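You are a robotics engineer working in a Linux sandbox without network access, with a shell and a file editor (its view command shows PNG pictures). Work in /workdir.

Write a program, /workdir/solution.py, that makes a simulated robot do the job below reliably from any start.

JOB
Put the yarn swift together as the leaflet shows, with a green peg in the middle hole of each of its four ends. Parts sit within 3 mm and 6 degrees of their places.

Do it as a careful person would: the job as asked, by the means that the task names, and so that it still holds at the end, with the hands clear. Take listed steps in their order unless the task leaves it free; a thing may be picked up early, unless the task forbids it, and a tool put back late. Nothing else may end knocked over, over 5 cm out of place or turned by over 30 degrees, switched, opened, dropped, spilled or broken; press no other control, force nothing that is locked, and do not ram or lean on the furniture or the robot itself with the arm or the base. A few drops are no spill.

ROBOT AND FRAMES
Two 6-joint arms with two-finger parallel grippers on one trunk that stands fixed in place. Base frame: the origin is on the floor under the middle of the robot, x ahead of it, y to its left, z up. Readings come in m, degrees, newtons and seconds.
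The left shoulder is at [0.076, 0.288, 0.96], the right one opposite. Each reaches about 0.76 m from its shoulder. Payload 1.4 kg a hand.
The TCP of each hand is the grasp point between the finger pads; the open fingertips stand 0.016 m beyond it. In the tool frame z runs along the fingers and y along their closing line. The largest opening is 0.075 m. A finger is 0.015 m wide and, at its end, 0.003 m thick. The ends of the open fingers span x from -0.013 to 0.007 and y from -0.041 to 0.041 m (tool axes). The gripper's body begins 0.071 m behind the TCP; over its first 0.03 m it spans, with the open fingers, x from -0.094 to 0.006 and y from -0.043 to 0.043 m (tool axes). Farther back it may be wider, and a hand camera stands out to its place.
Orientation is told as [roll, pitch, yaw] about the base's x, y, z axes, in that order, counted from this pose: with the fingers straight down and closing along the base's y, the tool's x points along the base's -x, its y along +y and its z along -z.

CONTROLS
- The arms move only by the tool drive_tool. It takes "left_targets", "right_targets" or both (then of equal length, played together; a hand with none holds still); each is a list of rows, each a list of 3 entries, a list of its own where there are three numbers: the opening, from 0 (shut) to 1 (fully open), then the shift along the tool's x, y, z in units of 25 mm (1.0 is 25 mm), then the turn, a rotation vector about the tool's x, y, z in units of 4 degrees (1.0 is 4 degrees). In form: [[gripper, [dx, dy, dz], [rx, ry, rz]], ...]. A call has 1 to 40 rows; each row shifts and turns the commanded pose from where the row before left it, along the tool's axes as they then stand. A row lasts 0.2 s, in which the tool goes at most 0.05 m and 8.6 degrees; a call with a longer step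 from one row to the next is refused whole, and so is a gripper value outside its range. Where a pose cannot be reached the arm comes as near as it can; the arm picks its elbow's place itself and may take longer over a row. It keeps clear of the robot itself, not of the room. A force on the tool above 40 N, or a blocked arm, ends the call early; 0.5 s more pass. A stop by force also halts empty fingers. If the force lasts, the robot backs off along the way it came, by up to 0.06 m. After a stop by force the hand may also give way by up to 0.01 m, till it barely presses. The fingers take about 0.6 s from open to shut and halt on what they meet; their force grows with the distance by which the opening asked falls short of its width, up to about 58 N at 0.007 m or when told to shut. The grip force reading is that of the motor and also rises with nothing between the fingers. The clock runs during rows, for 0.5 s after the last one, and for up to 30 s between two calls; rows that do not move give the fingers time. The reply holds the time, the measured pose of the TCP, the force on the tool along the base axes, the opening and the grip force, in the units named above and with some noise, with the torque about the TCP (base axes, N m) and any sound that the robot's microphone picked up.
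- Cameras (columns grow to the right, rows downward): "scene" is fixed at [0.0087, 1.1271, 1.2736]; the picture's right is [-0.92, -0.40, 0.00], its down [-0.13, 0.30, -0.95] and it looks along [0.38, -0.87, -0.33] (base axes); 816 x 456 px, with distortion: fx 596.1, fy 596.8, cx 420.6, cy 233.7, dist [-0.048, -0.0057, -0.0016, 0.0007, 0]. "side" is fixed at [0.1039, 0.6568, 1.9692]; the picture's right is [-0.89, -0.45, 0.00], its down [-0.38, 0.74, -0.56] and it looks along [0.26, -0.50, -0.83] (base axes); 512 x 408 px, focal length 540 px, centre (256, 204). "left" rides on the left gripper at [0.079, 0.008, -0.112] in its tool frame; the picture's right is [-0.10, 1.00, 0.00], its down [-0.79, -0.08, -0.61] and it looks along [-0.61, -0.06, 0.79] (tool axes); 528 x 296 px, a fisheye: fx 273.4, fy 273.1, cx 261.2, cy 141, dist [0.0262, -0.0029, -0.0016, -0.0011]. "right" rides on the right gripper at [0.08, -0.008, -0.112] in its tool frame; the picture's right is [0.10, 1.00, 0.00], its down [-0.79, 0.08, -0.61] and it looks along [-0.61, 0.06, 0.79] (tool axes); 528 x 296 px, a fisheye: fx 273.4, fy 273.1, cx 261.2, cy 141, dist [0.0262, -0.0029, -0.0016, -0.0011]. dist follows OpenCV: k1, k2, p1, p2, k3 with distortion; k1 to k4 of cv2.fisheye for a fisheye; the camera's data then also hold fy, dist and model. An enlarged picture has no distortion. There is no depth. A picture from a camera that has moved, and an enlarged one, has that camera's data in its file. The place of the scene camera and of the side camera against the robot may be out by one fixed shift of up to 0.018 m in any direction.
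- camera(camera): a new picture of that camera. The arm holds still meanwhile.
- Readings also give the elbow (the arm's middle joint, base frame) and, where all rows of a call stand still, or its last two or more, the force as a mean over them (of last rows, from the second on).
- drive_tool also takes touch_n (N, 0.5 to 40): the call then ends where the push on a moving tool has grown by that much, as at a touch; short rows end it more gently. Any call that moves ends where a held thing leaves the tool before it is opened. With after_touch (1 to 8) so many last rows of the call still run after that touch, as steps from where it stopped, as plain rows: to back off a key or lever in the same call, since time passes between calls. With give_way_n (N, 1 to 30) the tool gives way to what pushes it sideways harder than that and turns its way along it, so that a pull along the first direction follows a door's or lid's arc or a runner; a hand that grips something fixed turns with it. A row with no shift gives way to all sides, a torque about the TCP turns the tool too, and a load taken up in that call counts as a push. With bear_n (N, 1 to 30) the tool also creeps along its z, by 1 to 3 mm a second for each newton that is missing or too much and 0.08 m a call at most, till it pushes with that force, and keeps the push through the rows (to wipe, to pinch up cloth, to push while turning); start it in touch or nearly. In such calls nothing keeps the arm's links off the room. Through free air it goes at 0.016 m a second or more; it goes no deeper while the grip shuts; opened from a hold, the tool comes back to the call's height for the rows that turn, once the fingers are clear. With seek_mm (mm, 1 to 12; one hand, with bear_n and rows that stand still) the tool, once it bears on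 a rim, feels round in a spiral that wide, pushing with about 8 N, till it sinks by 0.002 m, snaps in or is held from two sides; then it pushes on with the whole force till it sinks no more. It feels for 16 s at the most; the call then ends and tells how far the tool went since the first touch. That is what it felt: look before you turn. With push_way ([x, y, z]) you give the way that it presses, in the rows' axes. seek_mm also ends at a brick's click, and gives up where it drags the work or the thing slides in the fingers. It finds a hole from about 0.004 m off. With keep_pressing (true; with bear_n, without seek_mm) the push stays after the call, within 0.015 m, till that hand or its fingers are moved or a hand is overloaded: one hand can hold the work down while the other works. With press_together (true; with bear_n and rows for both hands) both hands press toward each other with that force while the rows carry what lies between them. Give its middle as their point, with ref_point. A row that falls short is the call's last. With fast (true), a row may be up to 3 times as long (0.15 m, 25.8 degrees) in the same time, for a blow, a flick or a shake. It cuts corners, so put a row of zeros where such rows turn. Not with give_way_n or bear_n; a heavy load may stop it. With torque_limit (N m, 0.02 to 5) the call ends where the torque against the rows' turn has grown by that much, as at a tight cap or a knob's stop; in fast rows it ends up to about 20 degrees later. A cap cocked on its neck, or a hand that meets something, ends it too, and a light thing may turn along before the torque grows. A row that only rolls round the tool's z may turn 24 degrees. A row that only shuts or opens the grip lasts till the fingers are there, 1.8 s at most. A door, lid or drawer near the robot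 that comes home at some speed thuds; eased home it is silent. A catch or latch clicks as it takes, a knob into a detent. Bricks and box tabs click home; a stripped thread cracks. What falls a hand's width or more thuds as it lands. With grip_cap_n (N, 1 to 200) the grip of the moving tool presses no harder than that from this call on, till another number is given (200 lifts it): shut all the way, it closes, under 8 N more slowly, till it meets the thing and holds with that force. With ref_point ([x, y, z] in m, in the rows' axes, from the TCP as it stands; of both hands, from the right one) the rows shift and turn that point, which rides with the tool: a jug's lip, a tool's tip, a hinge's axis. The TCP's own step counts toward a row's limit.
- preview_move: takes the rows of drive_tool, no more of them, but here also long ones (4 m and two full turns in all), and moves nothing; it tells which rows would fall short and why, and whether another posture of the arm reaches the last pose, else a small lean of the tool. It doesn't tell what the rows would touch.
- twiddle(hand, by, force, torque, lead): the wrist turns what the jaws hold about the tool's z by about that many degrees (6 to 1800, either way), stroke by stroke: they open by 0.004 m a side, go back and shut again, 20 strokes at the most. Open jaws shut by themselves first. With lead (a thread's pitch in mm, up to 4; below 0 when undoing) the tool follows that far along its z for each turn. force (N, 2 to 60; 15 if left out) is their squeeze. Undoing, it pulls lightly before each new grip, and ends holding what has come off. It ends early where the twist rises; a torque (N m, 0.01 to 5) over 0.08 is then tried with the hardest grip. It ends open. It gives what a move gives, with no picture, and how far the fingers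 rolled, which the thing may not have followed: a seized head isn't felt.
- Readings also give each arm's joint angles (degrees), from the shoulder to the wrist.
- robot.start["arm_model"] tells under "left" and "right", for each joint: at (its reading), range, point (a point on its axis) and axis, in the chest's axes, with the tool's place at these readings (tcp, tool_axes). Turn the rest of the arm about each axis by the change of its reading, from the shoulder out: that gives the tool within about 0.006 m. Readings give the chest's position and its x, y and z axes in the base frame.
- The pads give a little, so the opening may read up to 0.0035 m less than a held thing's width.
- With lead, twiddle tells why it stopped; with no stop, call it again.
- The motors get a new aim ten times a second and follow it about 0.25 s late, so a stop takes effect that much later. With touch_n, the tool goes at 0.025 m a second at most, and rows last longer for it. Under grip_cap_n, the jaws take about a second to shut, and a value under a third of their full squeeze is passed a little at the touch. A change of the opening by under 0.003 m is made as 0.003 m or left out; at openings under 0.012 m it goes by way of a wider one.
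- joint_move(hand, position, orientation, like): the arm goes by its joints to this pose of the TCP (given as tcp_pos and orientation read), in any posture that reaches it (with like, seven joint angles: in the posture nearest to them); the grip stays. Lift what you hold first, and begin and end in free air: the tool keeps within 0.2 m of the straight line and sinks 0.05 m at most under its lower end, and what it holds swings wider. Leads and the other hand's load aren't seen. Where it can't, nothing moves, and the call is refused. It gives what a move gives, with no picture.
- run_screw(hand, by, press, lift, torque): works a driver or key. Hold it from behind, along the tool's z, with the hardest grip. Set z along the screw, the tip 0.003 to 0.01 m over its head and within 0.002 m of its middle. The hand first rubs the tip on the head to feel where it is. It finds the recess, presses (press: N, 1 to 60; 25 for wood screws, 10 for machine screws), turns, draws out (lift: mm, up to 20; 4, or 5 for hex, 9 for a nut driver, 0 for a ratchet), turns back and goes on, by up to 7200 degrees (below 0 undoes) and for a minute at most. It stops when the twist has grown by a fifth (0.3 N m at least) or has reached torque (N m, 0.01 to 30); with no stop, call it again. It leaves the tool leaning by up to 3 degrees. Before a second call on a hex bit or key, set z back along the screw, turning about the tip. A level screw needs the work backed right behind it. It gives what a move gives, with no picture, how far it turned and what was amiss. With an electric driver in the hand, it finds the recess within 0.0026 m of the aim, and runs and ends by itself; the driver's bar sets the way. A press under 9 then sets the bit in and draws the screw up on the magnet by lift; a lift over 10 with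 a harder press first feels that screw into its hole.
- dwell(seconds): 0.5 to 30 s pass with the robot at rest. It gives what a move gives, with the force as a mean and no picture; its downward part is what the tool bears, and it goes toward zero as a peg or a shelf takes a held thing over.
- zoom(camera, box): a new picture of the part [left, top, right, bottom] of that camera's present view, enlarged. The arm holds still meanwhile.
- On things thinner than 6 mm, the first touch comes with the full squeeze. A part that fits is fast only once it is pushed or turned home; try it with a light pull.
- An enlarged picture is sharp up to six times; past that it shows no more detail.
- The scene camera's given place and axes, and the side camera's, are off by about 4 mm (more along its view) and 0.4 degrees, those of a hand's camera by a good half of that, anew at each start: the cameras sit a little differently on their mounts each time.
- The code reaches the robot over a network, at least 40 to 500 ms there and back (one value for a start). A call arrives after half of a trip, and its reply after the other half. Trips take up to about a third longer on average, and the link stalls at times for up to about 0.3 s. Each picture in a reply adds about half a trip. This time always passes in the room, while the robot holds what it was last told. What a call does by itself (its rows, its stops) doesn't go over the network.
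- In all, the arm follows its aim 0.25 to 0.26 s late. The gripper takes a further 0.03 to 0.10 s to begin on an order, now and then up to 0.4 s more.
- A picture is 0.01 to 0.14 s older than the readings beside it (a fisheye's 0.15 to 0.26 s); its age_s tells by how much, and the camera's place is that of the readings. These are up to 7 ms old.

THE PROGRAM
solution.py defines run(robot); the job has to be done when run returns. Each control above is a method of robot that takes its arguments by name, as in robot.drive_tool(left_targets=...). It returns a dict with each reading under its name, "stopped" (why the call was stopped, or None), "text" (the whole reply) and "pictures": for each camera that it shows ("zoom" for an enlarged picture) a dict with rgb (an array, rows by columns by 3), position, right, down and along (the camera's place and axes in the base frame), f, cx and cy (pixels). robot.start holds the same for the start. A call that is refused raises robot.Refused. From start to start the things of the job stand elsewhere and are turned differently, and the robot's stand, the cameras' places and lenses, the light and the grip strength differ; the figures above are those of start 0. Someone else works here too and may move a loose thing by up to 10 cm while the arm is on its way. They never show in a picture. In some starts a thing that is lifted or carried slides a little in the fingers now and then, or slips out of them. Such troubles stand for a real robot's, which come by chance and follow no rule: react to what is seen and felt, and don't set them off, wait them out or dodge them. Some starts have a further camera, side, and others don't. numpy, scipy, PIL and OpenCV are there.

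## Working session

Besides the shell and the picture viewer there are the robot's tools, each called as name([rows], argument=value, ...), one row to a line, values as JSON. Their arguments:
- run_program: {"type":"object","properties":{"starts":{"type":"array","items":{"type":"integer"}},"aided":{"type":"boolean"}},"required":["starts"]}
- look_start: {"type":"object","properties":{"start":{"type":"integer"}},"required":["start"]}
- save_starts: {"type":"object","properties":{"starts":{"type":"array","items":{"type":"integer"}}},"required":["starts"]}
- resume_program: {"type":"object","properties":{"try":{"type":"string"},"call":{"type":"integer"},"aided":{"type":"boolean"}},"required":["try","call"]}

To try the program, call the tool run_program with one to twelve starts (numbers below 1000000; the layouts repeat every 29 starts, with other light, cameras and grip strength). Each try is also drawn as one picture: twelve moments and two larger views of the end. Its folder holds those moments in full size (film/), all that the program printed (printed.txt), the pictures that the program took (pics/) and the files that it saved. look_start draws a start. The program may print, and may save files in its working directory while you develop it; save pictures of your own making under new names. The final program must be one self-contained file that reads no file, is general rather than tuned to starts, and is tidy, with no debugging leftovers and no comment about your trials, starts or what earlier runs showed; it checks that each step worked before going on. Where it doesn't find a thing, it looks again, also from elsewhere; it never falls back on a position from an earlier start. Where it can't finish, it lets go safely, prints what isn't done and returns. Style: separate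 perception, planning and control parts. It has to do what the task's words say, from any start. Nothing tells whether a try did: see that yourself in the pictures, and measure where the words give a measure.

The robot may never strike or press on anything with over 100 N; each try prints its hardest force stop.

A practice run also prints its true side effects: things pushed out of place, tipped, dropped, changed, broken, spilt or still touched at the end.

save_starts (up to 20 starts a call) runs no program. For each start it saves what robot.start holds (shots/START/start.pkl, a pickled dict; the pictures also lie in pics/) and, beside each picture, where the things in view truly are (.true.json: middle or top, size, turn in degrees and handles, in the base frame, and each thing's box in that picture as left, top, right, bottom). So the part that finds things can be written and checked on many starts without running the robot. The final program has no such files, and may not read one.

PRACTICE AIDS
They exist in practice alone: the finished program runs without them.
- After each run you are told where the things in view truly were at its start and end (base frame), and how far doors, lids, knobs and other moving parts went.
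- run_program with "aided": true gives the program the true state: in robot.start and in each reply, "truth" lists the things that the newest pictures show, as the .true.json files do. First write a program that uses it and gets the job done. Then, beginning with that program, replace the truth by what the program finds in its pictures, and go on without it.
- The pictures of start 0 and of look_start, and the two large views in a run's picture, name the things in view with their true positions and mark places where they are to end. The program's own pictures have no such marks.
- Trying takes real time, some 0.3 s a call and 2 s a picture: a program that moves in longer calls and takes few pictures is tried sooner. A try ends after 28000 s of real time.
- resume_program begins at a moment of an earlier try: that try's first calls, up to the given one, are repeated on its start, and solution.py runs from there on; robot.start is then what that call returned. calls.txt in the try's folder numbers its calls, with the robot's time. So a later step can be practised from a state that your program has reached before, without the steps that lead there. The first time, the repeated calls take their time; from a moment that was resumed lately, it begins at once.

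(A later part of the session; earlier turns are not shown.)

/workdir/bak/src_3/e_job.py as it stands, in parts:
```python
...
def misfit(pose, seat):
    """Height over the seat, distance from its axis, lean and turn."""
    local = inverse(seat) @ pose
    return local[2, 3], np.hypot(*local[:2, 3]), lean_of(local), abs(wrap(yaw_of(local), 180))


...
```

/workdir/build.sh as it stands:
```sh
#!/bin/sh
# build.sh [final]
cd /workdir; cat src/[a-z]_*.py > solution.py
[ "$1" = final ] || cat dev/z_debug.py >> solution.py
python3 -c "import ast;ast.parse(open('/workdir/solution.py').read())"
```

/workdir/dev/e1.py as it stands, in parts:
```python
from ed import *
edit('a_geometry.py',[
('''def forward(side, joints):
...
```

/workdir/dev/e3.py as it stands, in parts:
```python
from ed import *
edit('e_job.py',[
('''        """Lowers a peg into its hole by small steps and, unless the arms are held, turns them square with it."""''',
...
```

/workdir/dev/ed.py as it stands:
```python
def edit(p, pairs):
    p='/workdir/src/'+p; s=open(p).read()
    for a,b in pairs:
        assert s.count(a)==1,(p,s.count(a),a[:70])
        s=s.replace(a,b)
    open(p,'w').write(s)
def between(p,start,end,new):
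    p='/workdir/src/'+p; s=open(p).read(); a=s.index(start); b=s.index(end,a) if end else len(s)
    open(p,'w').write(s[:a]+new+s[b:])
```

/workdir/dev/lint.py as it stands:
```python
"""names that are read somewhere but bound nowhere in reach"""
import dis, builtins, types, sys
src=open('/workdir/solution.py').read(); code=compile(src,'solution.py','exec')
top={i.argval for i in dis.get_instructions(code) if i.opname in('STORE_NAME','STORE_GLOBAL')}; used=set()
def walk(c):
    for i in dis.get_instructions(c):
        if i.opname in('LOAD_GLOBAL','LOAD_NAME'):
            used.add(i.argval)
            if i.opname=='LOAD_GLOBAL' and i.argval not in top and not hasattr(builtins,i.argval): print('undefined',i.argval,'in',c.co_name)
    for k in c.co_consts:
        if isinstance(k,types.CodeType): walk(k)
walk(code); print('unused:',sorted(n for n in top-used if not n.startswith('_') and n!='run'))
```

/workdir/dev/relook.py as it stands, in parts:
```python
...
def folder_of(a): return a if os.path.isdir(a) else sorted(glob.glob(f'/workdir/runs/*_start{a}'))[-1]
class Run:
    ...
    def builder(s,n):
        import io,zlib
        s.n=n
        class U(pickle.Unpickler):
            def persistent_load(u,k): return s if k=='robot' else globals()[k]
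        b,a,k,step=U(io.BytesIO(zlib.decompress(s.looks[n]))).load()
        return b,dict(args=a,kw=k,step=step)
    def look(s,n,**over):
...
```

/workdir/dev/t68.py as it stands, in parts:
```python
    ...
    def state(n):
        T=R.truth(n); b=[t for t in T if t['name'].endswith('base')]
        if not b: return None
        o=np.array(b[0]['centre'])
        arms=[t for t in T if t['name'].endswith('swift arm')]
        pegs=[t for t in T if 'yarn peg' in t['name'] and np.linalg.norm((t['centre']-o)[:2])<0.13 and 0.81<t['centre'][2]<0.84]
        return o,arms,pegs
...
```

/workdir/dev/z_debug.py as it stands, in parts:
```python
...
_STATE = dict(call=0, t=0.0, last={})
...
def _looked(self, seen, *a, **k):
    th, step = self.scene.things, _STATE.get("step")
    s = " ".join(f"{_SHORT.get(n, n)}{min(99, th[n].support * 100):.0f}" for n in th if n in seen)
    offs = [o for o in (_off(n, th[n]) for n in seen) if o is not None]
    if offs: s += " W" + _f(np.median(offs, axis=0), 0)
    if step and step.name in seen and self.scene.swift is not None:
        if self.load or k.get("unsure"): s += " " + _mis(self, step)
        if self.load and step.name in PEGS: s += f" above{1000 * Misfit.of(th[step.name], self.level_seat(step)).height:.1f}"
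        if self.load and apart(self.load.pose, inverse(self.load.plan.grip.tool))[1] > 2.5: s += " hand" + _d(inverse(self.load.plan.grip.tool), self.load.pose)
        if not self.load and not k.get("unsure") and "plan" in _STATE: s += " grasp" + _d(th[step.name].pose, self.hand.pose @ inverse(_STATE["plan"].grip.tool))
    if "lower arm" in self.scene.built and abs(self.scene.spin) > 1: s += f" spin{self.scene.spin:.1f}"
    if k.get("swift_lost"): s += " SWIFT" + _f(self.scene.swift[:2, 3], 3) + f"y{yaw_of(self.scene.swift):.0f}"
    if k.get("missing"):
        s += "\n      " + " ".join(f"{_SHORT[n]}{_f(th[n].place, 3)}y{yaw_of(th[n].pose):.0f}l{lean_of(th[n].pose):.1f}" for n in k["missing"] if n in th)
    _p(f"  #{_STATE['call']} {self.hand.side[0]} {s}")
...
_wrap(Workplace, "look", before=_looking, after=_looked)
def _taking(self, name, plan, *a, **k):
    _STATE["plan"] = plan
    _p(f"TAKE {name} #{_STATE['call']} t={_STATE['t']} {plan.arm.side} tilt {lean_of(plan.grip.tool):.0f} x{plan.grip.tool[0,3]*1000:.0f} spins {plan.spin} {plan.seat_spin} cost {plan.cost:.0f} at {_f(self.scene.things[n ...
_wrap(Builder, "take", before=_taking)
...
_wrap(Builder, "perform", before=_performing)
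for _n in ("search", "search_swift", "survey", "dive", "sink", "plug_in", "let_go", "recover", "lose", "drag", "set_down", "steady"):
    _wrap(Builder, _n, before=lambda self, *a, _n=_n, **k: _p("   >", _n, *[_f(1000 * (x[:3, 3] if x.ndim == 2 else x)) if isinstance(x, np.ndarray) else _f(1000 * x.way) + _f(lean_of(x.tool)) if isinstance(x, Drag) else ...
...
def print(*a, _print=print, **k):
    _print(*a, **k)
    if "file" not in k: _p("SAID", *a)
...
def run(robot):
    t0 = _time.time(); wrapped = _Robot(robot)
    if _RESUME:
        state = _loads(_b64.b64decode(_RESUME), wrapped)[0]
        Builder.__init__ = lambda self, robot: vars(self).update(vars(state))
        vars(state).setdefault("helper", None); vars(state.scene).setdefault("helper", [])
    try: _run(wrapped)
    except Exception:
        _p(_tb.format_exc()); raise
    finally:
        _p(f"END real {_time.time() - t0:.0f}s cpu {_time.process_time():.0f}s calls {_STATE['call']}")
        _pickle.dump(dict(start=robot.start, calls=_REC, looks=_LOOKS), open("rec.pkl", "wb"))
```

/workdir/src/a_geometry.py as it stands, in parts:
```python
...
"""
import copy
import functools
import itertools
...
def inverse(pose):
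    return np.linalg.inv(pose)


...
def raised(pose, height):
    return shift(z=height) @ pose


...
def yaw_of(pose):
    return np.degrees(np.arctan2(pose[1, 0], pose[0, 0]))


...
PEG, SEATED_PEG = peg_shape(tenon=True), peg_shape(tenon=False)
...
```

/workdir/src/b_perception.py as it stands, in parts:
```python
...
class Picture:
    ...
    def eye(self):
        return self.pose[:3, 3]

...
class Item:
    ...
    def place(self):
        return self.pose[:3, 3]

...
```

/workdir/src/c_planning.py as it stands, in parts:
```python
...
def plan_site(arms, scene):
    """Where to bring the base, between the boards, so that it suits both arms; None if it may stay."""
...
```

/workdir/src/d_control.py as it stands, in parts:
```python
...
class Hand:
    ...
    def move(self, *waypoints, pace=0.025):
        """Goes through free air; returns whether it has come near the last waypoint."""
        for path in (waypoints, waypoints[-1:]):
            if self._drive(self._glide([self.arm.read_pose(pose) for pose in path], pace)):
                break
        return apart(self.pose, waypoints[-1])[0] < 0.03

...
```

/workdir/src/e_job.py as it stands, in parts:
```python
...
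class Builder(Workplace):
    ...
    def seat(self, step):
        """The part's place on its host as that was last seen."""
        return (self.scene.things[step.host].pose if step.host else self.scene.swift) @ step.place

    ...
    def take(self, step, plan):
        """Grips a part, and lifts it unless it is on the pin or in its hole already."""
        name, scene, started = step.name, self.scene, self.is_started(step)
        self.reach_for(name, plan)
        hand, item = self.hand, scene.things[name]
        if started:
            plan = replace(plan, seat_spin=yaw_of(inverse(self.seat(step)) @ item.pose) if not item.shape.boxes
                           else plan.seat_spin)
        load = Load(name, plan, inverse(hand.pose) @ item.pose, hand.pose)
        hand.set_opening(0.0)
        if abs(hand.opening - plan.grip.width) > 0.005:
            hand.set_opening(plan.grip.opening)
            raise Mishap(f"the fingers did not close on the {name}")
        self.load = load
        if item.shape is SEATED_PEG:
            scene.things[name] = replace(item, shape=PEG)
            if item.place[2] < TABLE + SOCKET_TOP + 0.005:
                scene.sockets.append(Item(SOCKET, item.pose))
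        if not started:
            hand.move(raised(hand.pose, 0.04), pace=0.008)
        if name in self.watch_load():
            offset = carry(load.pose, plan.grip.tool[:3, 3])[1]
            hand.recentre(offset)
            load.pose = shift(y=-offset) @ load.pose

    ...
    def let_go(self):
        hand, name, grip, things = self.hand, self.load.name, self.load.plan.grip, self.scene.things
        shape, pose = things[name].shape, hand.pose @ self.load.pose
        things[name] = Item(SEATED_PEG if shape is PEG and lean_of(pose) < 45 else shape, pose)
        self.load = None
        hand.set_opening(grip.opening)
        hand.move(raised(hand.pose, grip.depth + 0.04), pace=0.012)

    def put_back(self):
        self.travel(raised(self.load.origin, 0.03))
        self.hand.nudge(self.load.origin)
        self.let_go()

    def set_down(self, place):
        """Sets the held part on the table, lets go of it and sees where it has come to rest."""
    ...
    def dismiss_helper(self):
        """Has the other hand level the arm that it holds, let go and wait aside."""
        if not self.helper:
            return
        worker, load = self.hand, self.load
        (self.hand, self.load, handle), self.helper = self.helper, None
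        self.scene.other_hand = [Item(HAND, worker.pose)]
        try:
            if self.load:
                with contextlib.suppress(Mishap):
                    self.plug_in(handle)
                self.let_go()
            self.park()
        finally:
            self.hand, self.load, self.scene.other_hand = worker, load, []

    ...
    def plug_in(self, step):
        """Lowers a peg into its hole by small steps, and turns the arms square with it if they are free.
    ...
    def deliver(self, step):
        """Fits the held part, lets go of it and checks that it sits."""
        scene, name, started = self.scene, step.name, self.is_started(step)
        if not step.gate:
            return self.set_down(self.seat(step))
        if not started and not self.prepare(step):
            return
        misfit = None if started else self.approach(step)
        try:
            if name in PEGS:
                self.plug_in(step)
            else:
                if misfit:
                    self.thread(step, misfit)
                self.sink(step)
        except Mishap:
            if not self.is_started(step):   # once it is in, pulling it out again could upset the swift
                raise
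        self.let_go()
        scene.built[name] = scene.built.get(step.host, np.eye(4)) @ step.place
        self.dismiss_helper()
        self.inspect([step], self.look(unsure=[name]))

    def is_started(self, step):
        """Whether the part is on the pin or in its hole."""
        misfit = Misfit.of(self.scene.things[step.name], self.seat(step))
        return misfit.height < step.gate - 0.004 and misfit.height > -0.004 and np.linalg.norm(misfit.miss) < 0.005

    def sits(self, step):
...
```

```bash
cd /workdir && python3 - <<'E'
import sys; sys.path.insert(0,'dev')
from ed import *
edit('a_geometry.py',[('import copy\n','import contextlib\nimport copy\n')])
edit('e_job.py',[
('''        if started:
            plan = replace(plan, seat_spin=yaw_of(inverse(self.seat(step)) @ item.pose) if not item.shape.boxes
                           else plan.seat_spin)
''','''        if started and not item.shape.boxes:
            plan = replace(plan, seat_spin=yaw_of(inverse(self.seat(step)) @ item.pose))
'''),
('''        self.load = load
        if item.shape is SEATED_PEG:''','''        self.load = load
        scene.built.pop(name, None)
        if item.shape is SEATED_PEG:'''),
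('''    def put_back(self):''','''    def leave_in_place(self, step):
        self.let_go()
        self.scene.built[step.name] = self.scene.built.get(step.host, np.eye(4)) @ step.place

    def put_back(self):'''),
('''                    self.plug_in(handle)
                self.let_go()
''','''                    self.plug_in(handle)
                self.leave_in_place(handle)
            else:
                self.hand.move(raised(self.hand.pose, 0.07), pace=0.012)
'''),
('''        self.let_go()
        scene.built[name] = scene.built.get(step.host, np.eye(4)) @ step.place
''','''        self.leave_in_place(step)
'''),
('''        scene, name, started = self.scene, step.name, self.is_started(step)
''','''        name, started = step.name, self.is_started(step)
'''),
('''        return misfit.height < step.gate - 0.004 and misfit.height > -0.004 and np.linalg.norm(misfit.miss) < 0.005
''','''        return step.name in self.scene.built or (-0.004 < misfit.height < step.gate - 0.004
                                                 and np.linalg.norm(misfit.miss) < 0.005)
'''),
])
s=open('dev/z_debug.py').read()
s=s.replace('''def _taking(self, name, plan, *a, **k):
    _STATE["plan"] = plan
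''','''def _taking(self, step, plan, *a, **k):
    _STATE["plan"], name = plan, step.name
    _STATE.setdefault("steps", {})[name] = step
''')
s=s.replace('''    th, step = self.scene.things, _STATE.get("step")
''','''    th, step = self.scene.things, _STATE.get("step")
    if self.load and step and self.load.name != step.name: step = _STATE.get("steps", {}).get(self.load.name, step)
''')
s=s.replace('''"set_down", "steady")''','''"set_down", "steady", "put_back")''')
s=s.replace('''        vars(state).setdefault("helper", None); vars(state.scene).setdefault("helper", [])
''','''        vars(state).setdefault("helper", None); vars(state.scene).setdefault("other_hand", [])
        if hasattr(state, "steps") and isinstance(state.steps[0].handles[0], str):
            by = {s.name: s for s in state.steps}
            for s in state.steps: s.handles = tuple(by[n] for n in s.handles)
''')
open('dev/z_debug.py','w').write(s)
s=open('dev/relook.py').read()
s=s.replace("        return b,dict(args","        vars(b.scene).setdefault('other_hand',getattr(b.scene,'helper',[]))\n        return b,dict(args")
open('dev/relook.py','w').write(s)
E
./build.sh; python3 dev/lint.py; cat dev/resume.py; cat dev/sm.py; cd dev; python3 relook.py s65 117 43;  python3 - <<'E'
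from relook import *
import time
for s in '60 35 64 65 68 69 70 71 72 73 74 75'.split():
    R=Run(folder_of(s)); b=R.builder(max(k for k in R.looks if k<0))[0]
    t=time.time(); site=plan_site(b.arms,b.scene); print(s,b.scene.things['base'].place[:2],'old',b.scene.swift[:2,3],round(yaw_of(b.scene.swift)),'new',site if site is None else (site[:2,3],round(yaw_of(site))),round(time.time()-t,1))
E
```

```text
unused: []
"""resume.py RUNFOLDER CALL : builds solution.py so that it goes on from the state after that call of the run (a step's start, or the call before a look)"""
import sys, pickle, base64, subprocess
L=pickle.load(open(f'/workdir/runs/{sys.argv[1]}/rec.pkl','rb'))['looks']; n=int(sys.argv[2])
subprocess.run('/workdir/build.sh')
open('/workdir/solution.py','a').write('_RESUME = %r\n'%base64.b64encode(L[-n] if -n in L else L[n+1]).decode())
"""sm.py RUN [starts] : one line per step"""
import sys,glob,re
for f in sorted(glob.glob(f'/workdir/runs/{sys.argv[1]}_start*/trace.txt'),key=lambda f:int(re.search(r'start(\d+)',f)[1])):
    s=re.search(r'start(\d+)',f)[1]
    if sys.argv[2:] and s not in sys.argv[2:]: continue
    out=f'== {s}:'; cur=None; W=[]
    for l in open(f):
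        if l.startswith('STEP'): m=re.match(r'STEP (.*) #(\d+)',l); out+=' | '+(m[1][:2]+m[1].split()[-1][0] if ' ' in m[1] else m[1][:2])+'#'+m[2]+' '
        elif l.startswith('TAKE'): m=re.search(r'(left|right) tilt (\d+).*cost (\d+)',l); out+=m[1][0].upper()+m[2]+(f'c{m[3]}' if int(m[3])>15 else '')
        elif '> dive' in l: out+='d'
        elif 'stir' in l: out+='s'
        elif l.startswith('SAID'): out+=' <'+l[5:].strip().replace('Trying again: ','')[:60]+'> '
        elif '> lose' in l: out+=' LOSE '
        elif '> search_swift' in l: out+=' SS '
        elif '> survey' in l and '|' in out: out+=' SURVEY '
        elif l.startswith('END') or 'Error' in l: out+=' '+l.strip()
        m=re.search(r'W\[(\S+) (\S+)\]',l)
        if m: W.append(max(abs(float(m[1])),abs(float(m[2]))))
    print(out[:900],'Wmax',max(W[4:] or [0]))
117 ['lower arm', 'upper arm'] 4 0.34/296 | 0.45/285 | 0.92/294 | 0.93/294 1.00/252
43 ['cross foot', 'lower arm', 'upper arm'] 4 0.43/225 | 0.54/228 | 0.98/209 | 0.98/209 0.98/267 0.99/297
60 [0.54 0.05] old [0.54 0.05] 13 new (array([0.42, 0.05]), 135) 0.6
35 [0.49 0.05] old [0.39 0.05] 120 new (array([0.39, 0.05]), 120) 0.6
64 [0.49 0.05] old [0.39 0.06] 0 new (array([0.39, 0.06]), 0) 0.6
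65 [0.49 0.08] old [0.36 0.  ] 60 new (array([0.35, 0.  ]), 60) 0.6
68 [ 0.35 -0.06] old [ 0.35 -0.06] 82 new None 0.5
69 [ 0.57 -0.04] old [ 0.51 -0.04] 0 new (array([ 0.51, -0.04]), 0) 0.6
70 [0.44 0.04] old [0.44 0.04] 10 new None 0.6
71 [0.45 0.01] old [0.45 0.01] 0 new None 0.6
72 [0.49 0.04] old [0.45 0.06] 0 new (array([0.44, 0.05]), 135) 0.5
73 [0.46 0.05] old [ 0.41 -0.01] 15 new (array([ 0.41, -0.01]), 15) 0.6
74 [0.47 0.01] old [0.36 0.02] 90 new (array([0.36, 0.02]), 90) 0.6
75 [0.6  0.08] old [0.45 0.06] 0 new (array([0.42, 0.06]), 135) 0.6
```

```bash
cd /workdir && python3 dev/resume.py 046_start64 315
```

```text
(no output)
```

resume_program(try="runs/046_start64", call=315, aided=true)

```text
start 64: the program ran to its end; ended at 685 s after 66 calls; force stops 0; side effects: none; picture: runs/047_start64/film.png
truly, at the start (base frame, m): swift base middle [0.49, 0.051, 0.77], turned -37.0 degrees; dark cross foot middle [0.444, 0.331, 0.763], turned -11.0 degrees; bearing disc middle [0.582, -0.154, 0.752], turned -4.0 degrees; swift arm middle [0.458, 0.409, 0.763], turned -11.0 degrees; swift arm middle [0.473, 0.488, 0.763], turned -11.0 degrees; green yarn peg middle [0.344, -0.16, 0.798], turned -90.0 degrees; green yarn peg middle [0.345, -0.26, 0.798], turned -90.0 degrees; green yarn peg middle [0.444, -0.159, 0.798], turned -90.0 degrees; green yarn peg middle [0.445, -0.259, 0.798], turned -90.0 degrees; swift peg board middle [0.445, -0.219, 0.752], turned -90.0 degrees; swift bar board middle [0.458, 0.409, 0.747], turned -101.0 degrees
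truly, at the end (base frame, m): swift base middle [0.386, 0.065, 0.77], turned 1.0 degrees; dark cross foot middle [0.386, 0.065, 0.749], turned -89.0 degrees; bearing disc middle [0.386, 0.065, 0.764], turned 57.0 degrees; swift arm middle [0.386, 0.065, 0.779], turned 0.0 degrees; swift arm middle [0.386, 0.065, 0.779], turned -90.0 degrees; green yarn peg middle [0.386, 0.17, 0.822], turned -62.0 degrees; green yarn peg middle [0.491, 0.065, 0.822], turned 14.0 degrees; green yarn peg middle [0.281, 0.065, 0.822], turned -41.0 degrees; green yarn peg middle [0.386, -0.04, 0.822], turned -59.0 degrees; closet door middle [0.327, -0.616, 1.056], slid to 0.88 (shut 0.0, open 0.88); swift bar board middle [0.458, 0.409, 0.747], turned -101.0 degrees; swift peg board middle [0.444, -0.22, 0.752], turned -90.0 degrees
truly, parts that move: closet door slides from 0 (shut) to 880 (open) mm: 880 at the start, 880 to 880 on the way, 880 at the end
The yarn swift is together.
```

```bash
cd /workdir && sed -n '/> steady/,$p' runs/047_start64/trace.txt | cut -c1-150; python3 dev/t68.py 047; python3 dev/resume.py 046_start75 334
```

```text
   > steady left tilt 10 spin 0
TAKE third peg #10 t=590.3 left tilt 10 x0 spins 0 0 cost 0 at [0.388 0.173 0.788]
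     jaw 40 -> 39.5
  #13 l p399 p499 ba77 ft92 lo97 up99 W[1 2]
     nudge err[0.3 -0.6 0.2] lag[3.0 -0.1 0.8] F[-0 0 0] w39.5
  #15 l p398 p499 ba82 lo97 up99 W[0 2]
     nudge err[1.0 0.1 0.6] lag[3.1 0.4 0.7] F[0 0 -0] w39.5
  #17 l p399 ba95 ft79 lo99 up99 W[1 3]
     jaw 0 -> 14.6
  #19 l p399 ba88 ft71 lo99 up99 W[0 2] h-0.1 m[-0.5 0.3] l0.6 t0.0 above-0.2
     nudge err[-0.3 0.1 0.3] lag[1.5 0.1 -0.3] F[-0 0 0] w14.6
  #22 r p289 p499 ba92 ft90 lo97 up98 W[0 2] h39.9 m[0.3 1.5] l0.9 t0.0 above39.8
   > plug_in
  #23 r p288 ba89 ft86 lo99 up97 W[1 2] h40.3 m[-0.0 1.4] l0.9 t0.0 above40.2
     nudge err[-0.2 0.4 -0.6] lag[1.9 0.1 -0.7] F[-2 -0 0] w14.6
  #25 r p286 ba98 ft73 lo91 up98 W[1 1] h22.6 m[0.2 0.6] l0.3 t0.0 above22.6
     nudge err[1.2 -0.0 -0.1] lag[2.1 -0.2 -0.3] F[2 2 0] w14.6
  #27 r p283 ba95 ft91 lo99 up97 W[0 2] h19.0 m[0.4 -0.9] l0.3 t0.0 above19.2
     nudge err[-0.3 0.3 -0.5] lag[1.1 -0.1 -0.2] F[-1 -1 -1] w14.6
  #29 r p283 ba94 ft89 lo99 up99 W[-0 2] h18.4 m[-0.5 -1.0] l0.1 t0.0 above18.7
     nudge err[-0.3 -0.1 -0.7] lag[1.4 -0.0 0.1] F[0 -0 0] w14.6
  #31 r p283 ba99 ft85 lo94 up98 W[-1 3] h18.0 m[-0.8 -0.7] l0.1 t0.0 above18.3 spin-1.2
     nudge err[0.4 0.5 0.2] lag[1.5 0.5 0.3] F[2 -0 -0] w14.6
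  #33 r p283 ba96 ft91 lo90 up98 W[-1 3] h19.3 m[-0.3 0.3] l0.2 t0.0 above19.6 spin-1.1
     nudge err[-0.3 -0.4 0.8] lag[1.2 0.3 -0.3] F[0 -0 1] w14.6
  #35 r p284 ba94 ft87 lo84 up98 W[-0 2] h16.8 m[-1.3 0.8] l0.1 t0.0 above17.0 spin-1.1
     nudge err[-0.3 -0.3 -0.9] lag[1.6 0.5 -1.4] F[1 -1 -1] w14.6
  #37 r p289 ba98 ft89 lo93 up98 W[0 2] h18.0 m[-1.1 1.4] l0.3 t0.0 above18.3 spin-1.1
     nudge err[0.7 1.3 1.2] lag[1.9 1.2 -0.7] F[-1 -0 -1] w14.6
  #39 r p284 ba98 ft88 lo98 up99 W[0 2] h20.4 m[1.4 0.6] l0.8 t0.0 above20.9
     nudge err[0.1 -0.2 -2.5] lag[1.3 -0.0 -2.2] F[0 1 0] w14.6
  #41 r p287 ba96 ft87 lo99 up98 W[0 1] h16.6 m[-0.8 0.6] l0.1 t0.0 above17.0
     nudge err[0.3 0.7 0.6] lag[1.7 0.3 -0.2] F[2 1 -1] w14.6
  #43 r p291 ba99 ft87 lo94 up97 W[1 1] h16.2 m[-0.1 0.1] l0.1 t0.0 above16.6 spin-1.1
     nudge err[0.2 0.3 -0.8] lag[1.4 0.1 -1.0] F[1 0 -1] w14.6
  #45 r p286 ba96 ft87 lo97 up97 W[1 1] h14.5 m[-0.1 -0.0] l0.5 t0.0 above14.9 spin-1.2
     nudge err[-0.1 -0.3 -0.5] lag[1.4 0.0 -0.5] F[0 -1 0] w14.6
  #47 r p285 ba98 ft91 lo85 up97 W[-0 2] h11.6 m[-0.1 0.1] l0.6 t0.0 above12.0 spin-1.3
     nudge err[-0.2 0.7 0.3] lag[1.7 0.1 -0.2] F[-2 0 0] w14.6
  #49 r p284 ba95 ft92 lo91 up99 W[-1 2] h9.0 m[-0.3 -0.0] l0.4 t0.0 above9.5 spin-1.4
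     nudge err[0.3 0.1 -0.3] lag[1.7 -0.4 -0.8] F[1 -0 -0] w14.6
  #51 r p286 ba97 ft71 lo97 up97 W[-1 2] h5.9 m[-0.0 -0.1] l0.5 t0.0 above6.5 spin-1.1
     nudge err[0.0 0.4 -1.0] lag[1.5 -0.4 -0.8] F[-0 -1 -0] w14.6
  #53 r p282 ba98 lo96 up97 W[-1 2] h2.5 m[-0.3 -0.0] l0.2 t0.0 above2.8 spin-1.2
     nudge err[0.7 0.7 0.5] lag[1.6 -0.3 -0.1] F[0 -1 -0] w14.6
  #55 r p271 ba99 lo91 up98 W[-1 2] h1.2 m[-0.4 -0.2] l0.1 t0.0 above1.7 spin-1.3
   > let_go
     jaw 40 -> 39.5
   > plug_in
  #58 l p399 ba99 ft74 lo99 up99 W[0 2] h0.1 m[-0.1 0.2] l0.6 t0.0 above-0.2
   > let_go
     jaw 40 -> 39.5
  #62 r p199 p291 p499 ba95 lo99 up98 W[0 1] h3.5 m[-1.6 -0.5] l0.8 t0.0 spin-1.2
  #65 r p199 p299 p397 p499 ba85 ft88 lo92 up96 W[1 1] h0.7 m[-0.2 -0.3] l0.3 t0.0 spin-1.0
SAID The yarn swift is together.
END real 238s cpu 15s calls 66
047_start64
   #56 r+ n4 z[0 0 0 2] own2.0 t[0 0] dy0
   #59 l n4 z[0 0 0 0] own0.0 t[0 0] dy0
```

resume_program(try="runs/046_start75", call=334, aided=true)

```text
start 75: the program ran to its end; ended at 631 s after 54 calls; force stops 0; side effects: none; picture: runs/048_start75/film.png
truly, at the start (base frame, m): swift base middle [0.598, 0.077, 0.77], turned -75.0 degrees; dark cross foot middle [0.528, 0.355, 0.763], turned 14.0 degrees; bearing disc middle [0.655, -0.209, 0.752], turned 101.0 degrees; swift arm middle [0.508, 0.433, 0.763], turned 14.0 degrees; swift arm middle [0.488, 0.51, 0.763], turned 14.0 degrees; green yarn peg middle [0.396, -0.145, 0.798], turned -93.0 degrees; green yarn peg middle [0.39, -0.245, 0.798], turned -93.0 degrees; green yarn peg middle [0.496, -0.151, 0.798], turned -93.0 degrees; green yarn peg middle [0.49, -0.251, 0.798], turned -93.0 degrees; closet door middle [0.377, -0.616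, 1.056], slid to 0.88 (shut 0.0, open 0.88); swift bar board middle [0.508, 0.433, 0.747], turned -76.0 degrees; swift peg board middle [0.492, -0.211, 0.752], turned -93.0 degrees
truly, at the end (base frame, m): swift base middle [0.446, 0.058, 0.77], turned 0.0 degrees; dark cross foot middle [0.445, 0.058, 0.749], turned -90.0 degrees; bearing disc middle [0.446, 0.058, 0.764], turned 148.0 degrees; swift arm middle [0.446, 0.057, 0.779], turned 0.0 degrees; swift arm middle [0.446, 0.058, 0.779], turned -90.0 degrees; green yarn peg middle [0.446, 0.163, 0.822], turned -51.0 degrees; green yarn peg middle [0.551, 0.058, 0.822], turned -95.0 degrees; green yarn peg middle [0.341, 0.057, 0.822], turned -49.0 degrees; green yarn peg middle [0.446, -0.047, 0.822], turned -62.0 degrees; closet door middle [0.377, -0.616, 1.056], slid to 0.88 (shut 0.0, open 0.88); swift peg board middle [0.492, -0.211, 0.752], turned -93.0 degrees; swift bar board middle [0.508, 0.433, 0.747], turned -76.0 degrees
truly, parts that move: closet door slides from 0 (shut) to 880 (open) mm: 880 at the start, 880 to 880 on the way, 880 at the end
The yarn swift is together.
```

```bash
cd /workdir && sed -n '/> let_go/,$p' runs/048_start75/trace.txt | cut -c1-150; ./build.sh; python3 dev/lint.py
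```

```text
   > let_go
     jaw 40 -> 40.4
   > plug_in
  #46 l p199 ft71 lo97 up99 ba94 W[4 1] h0.3 m[-0.4 0.2] l0.3 t0.0 above0.1
   > let_go
     jaw 40 -> 39.5
  #50 r p292 p394 p499 lo99 up92 ba97 W[5 1] h2.5 m[1.6 0.1] l2.7 t0.0
  #53 r p191 p299 p399 p499 ft82 lo89 up96 ba81 W[5 1] h-0.9 m[0.3 -0.5] l0.4 t0.0
SAID The yarn swift is together.
END real 247s cpu 28s calls 54
unused: []
```

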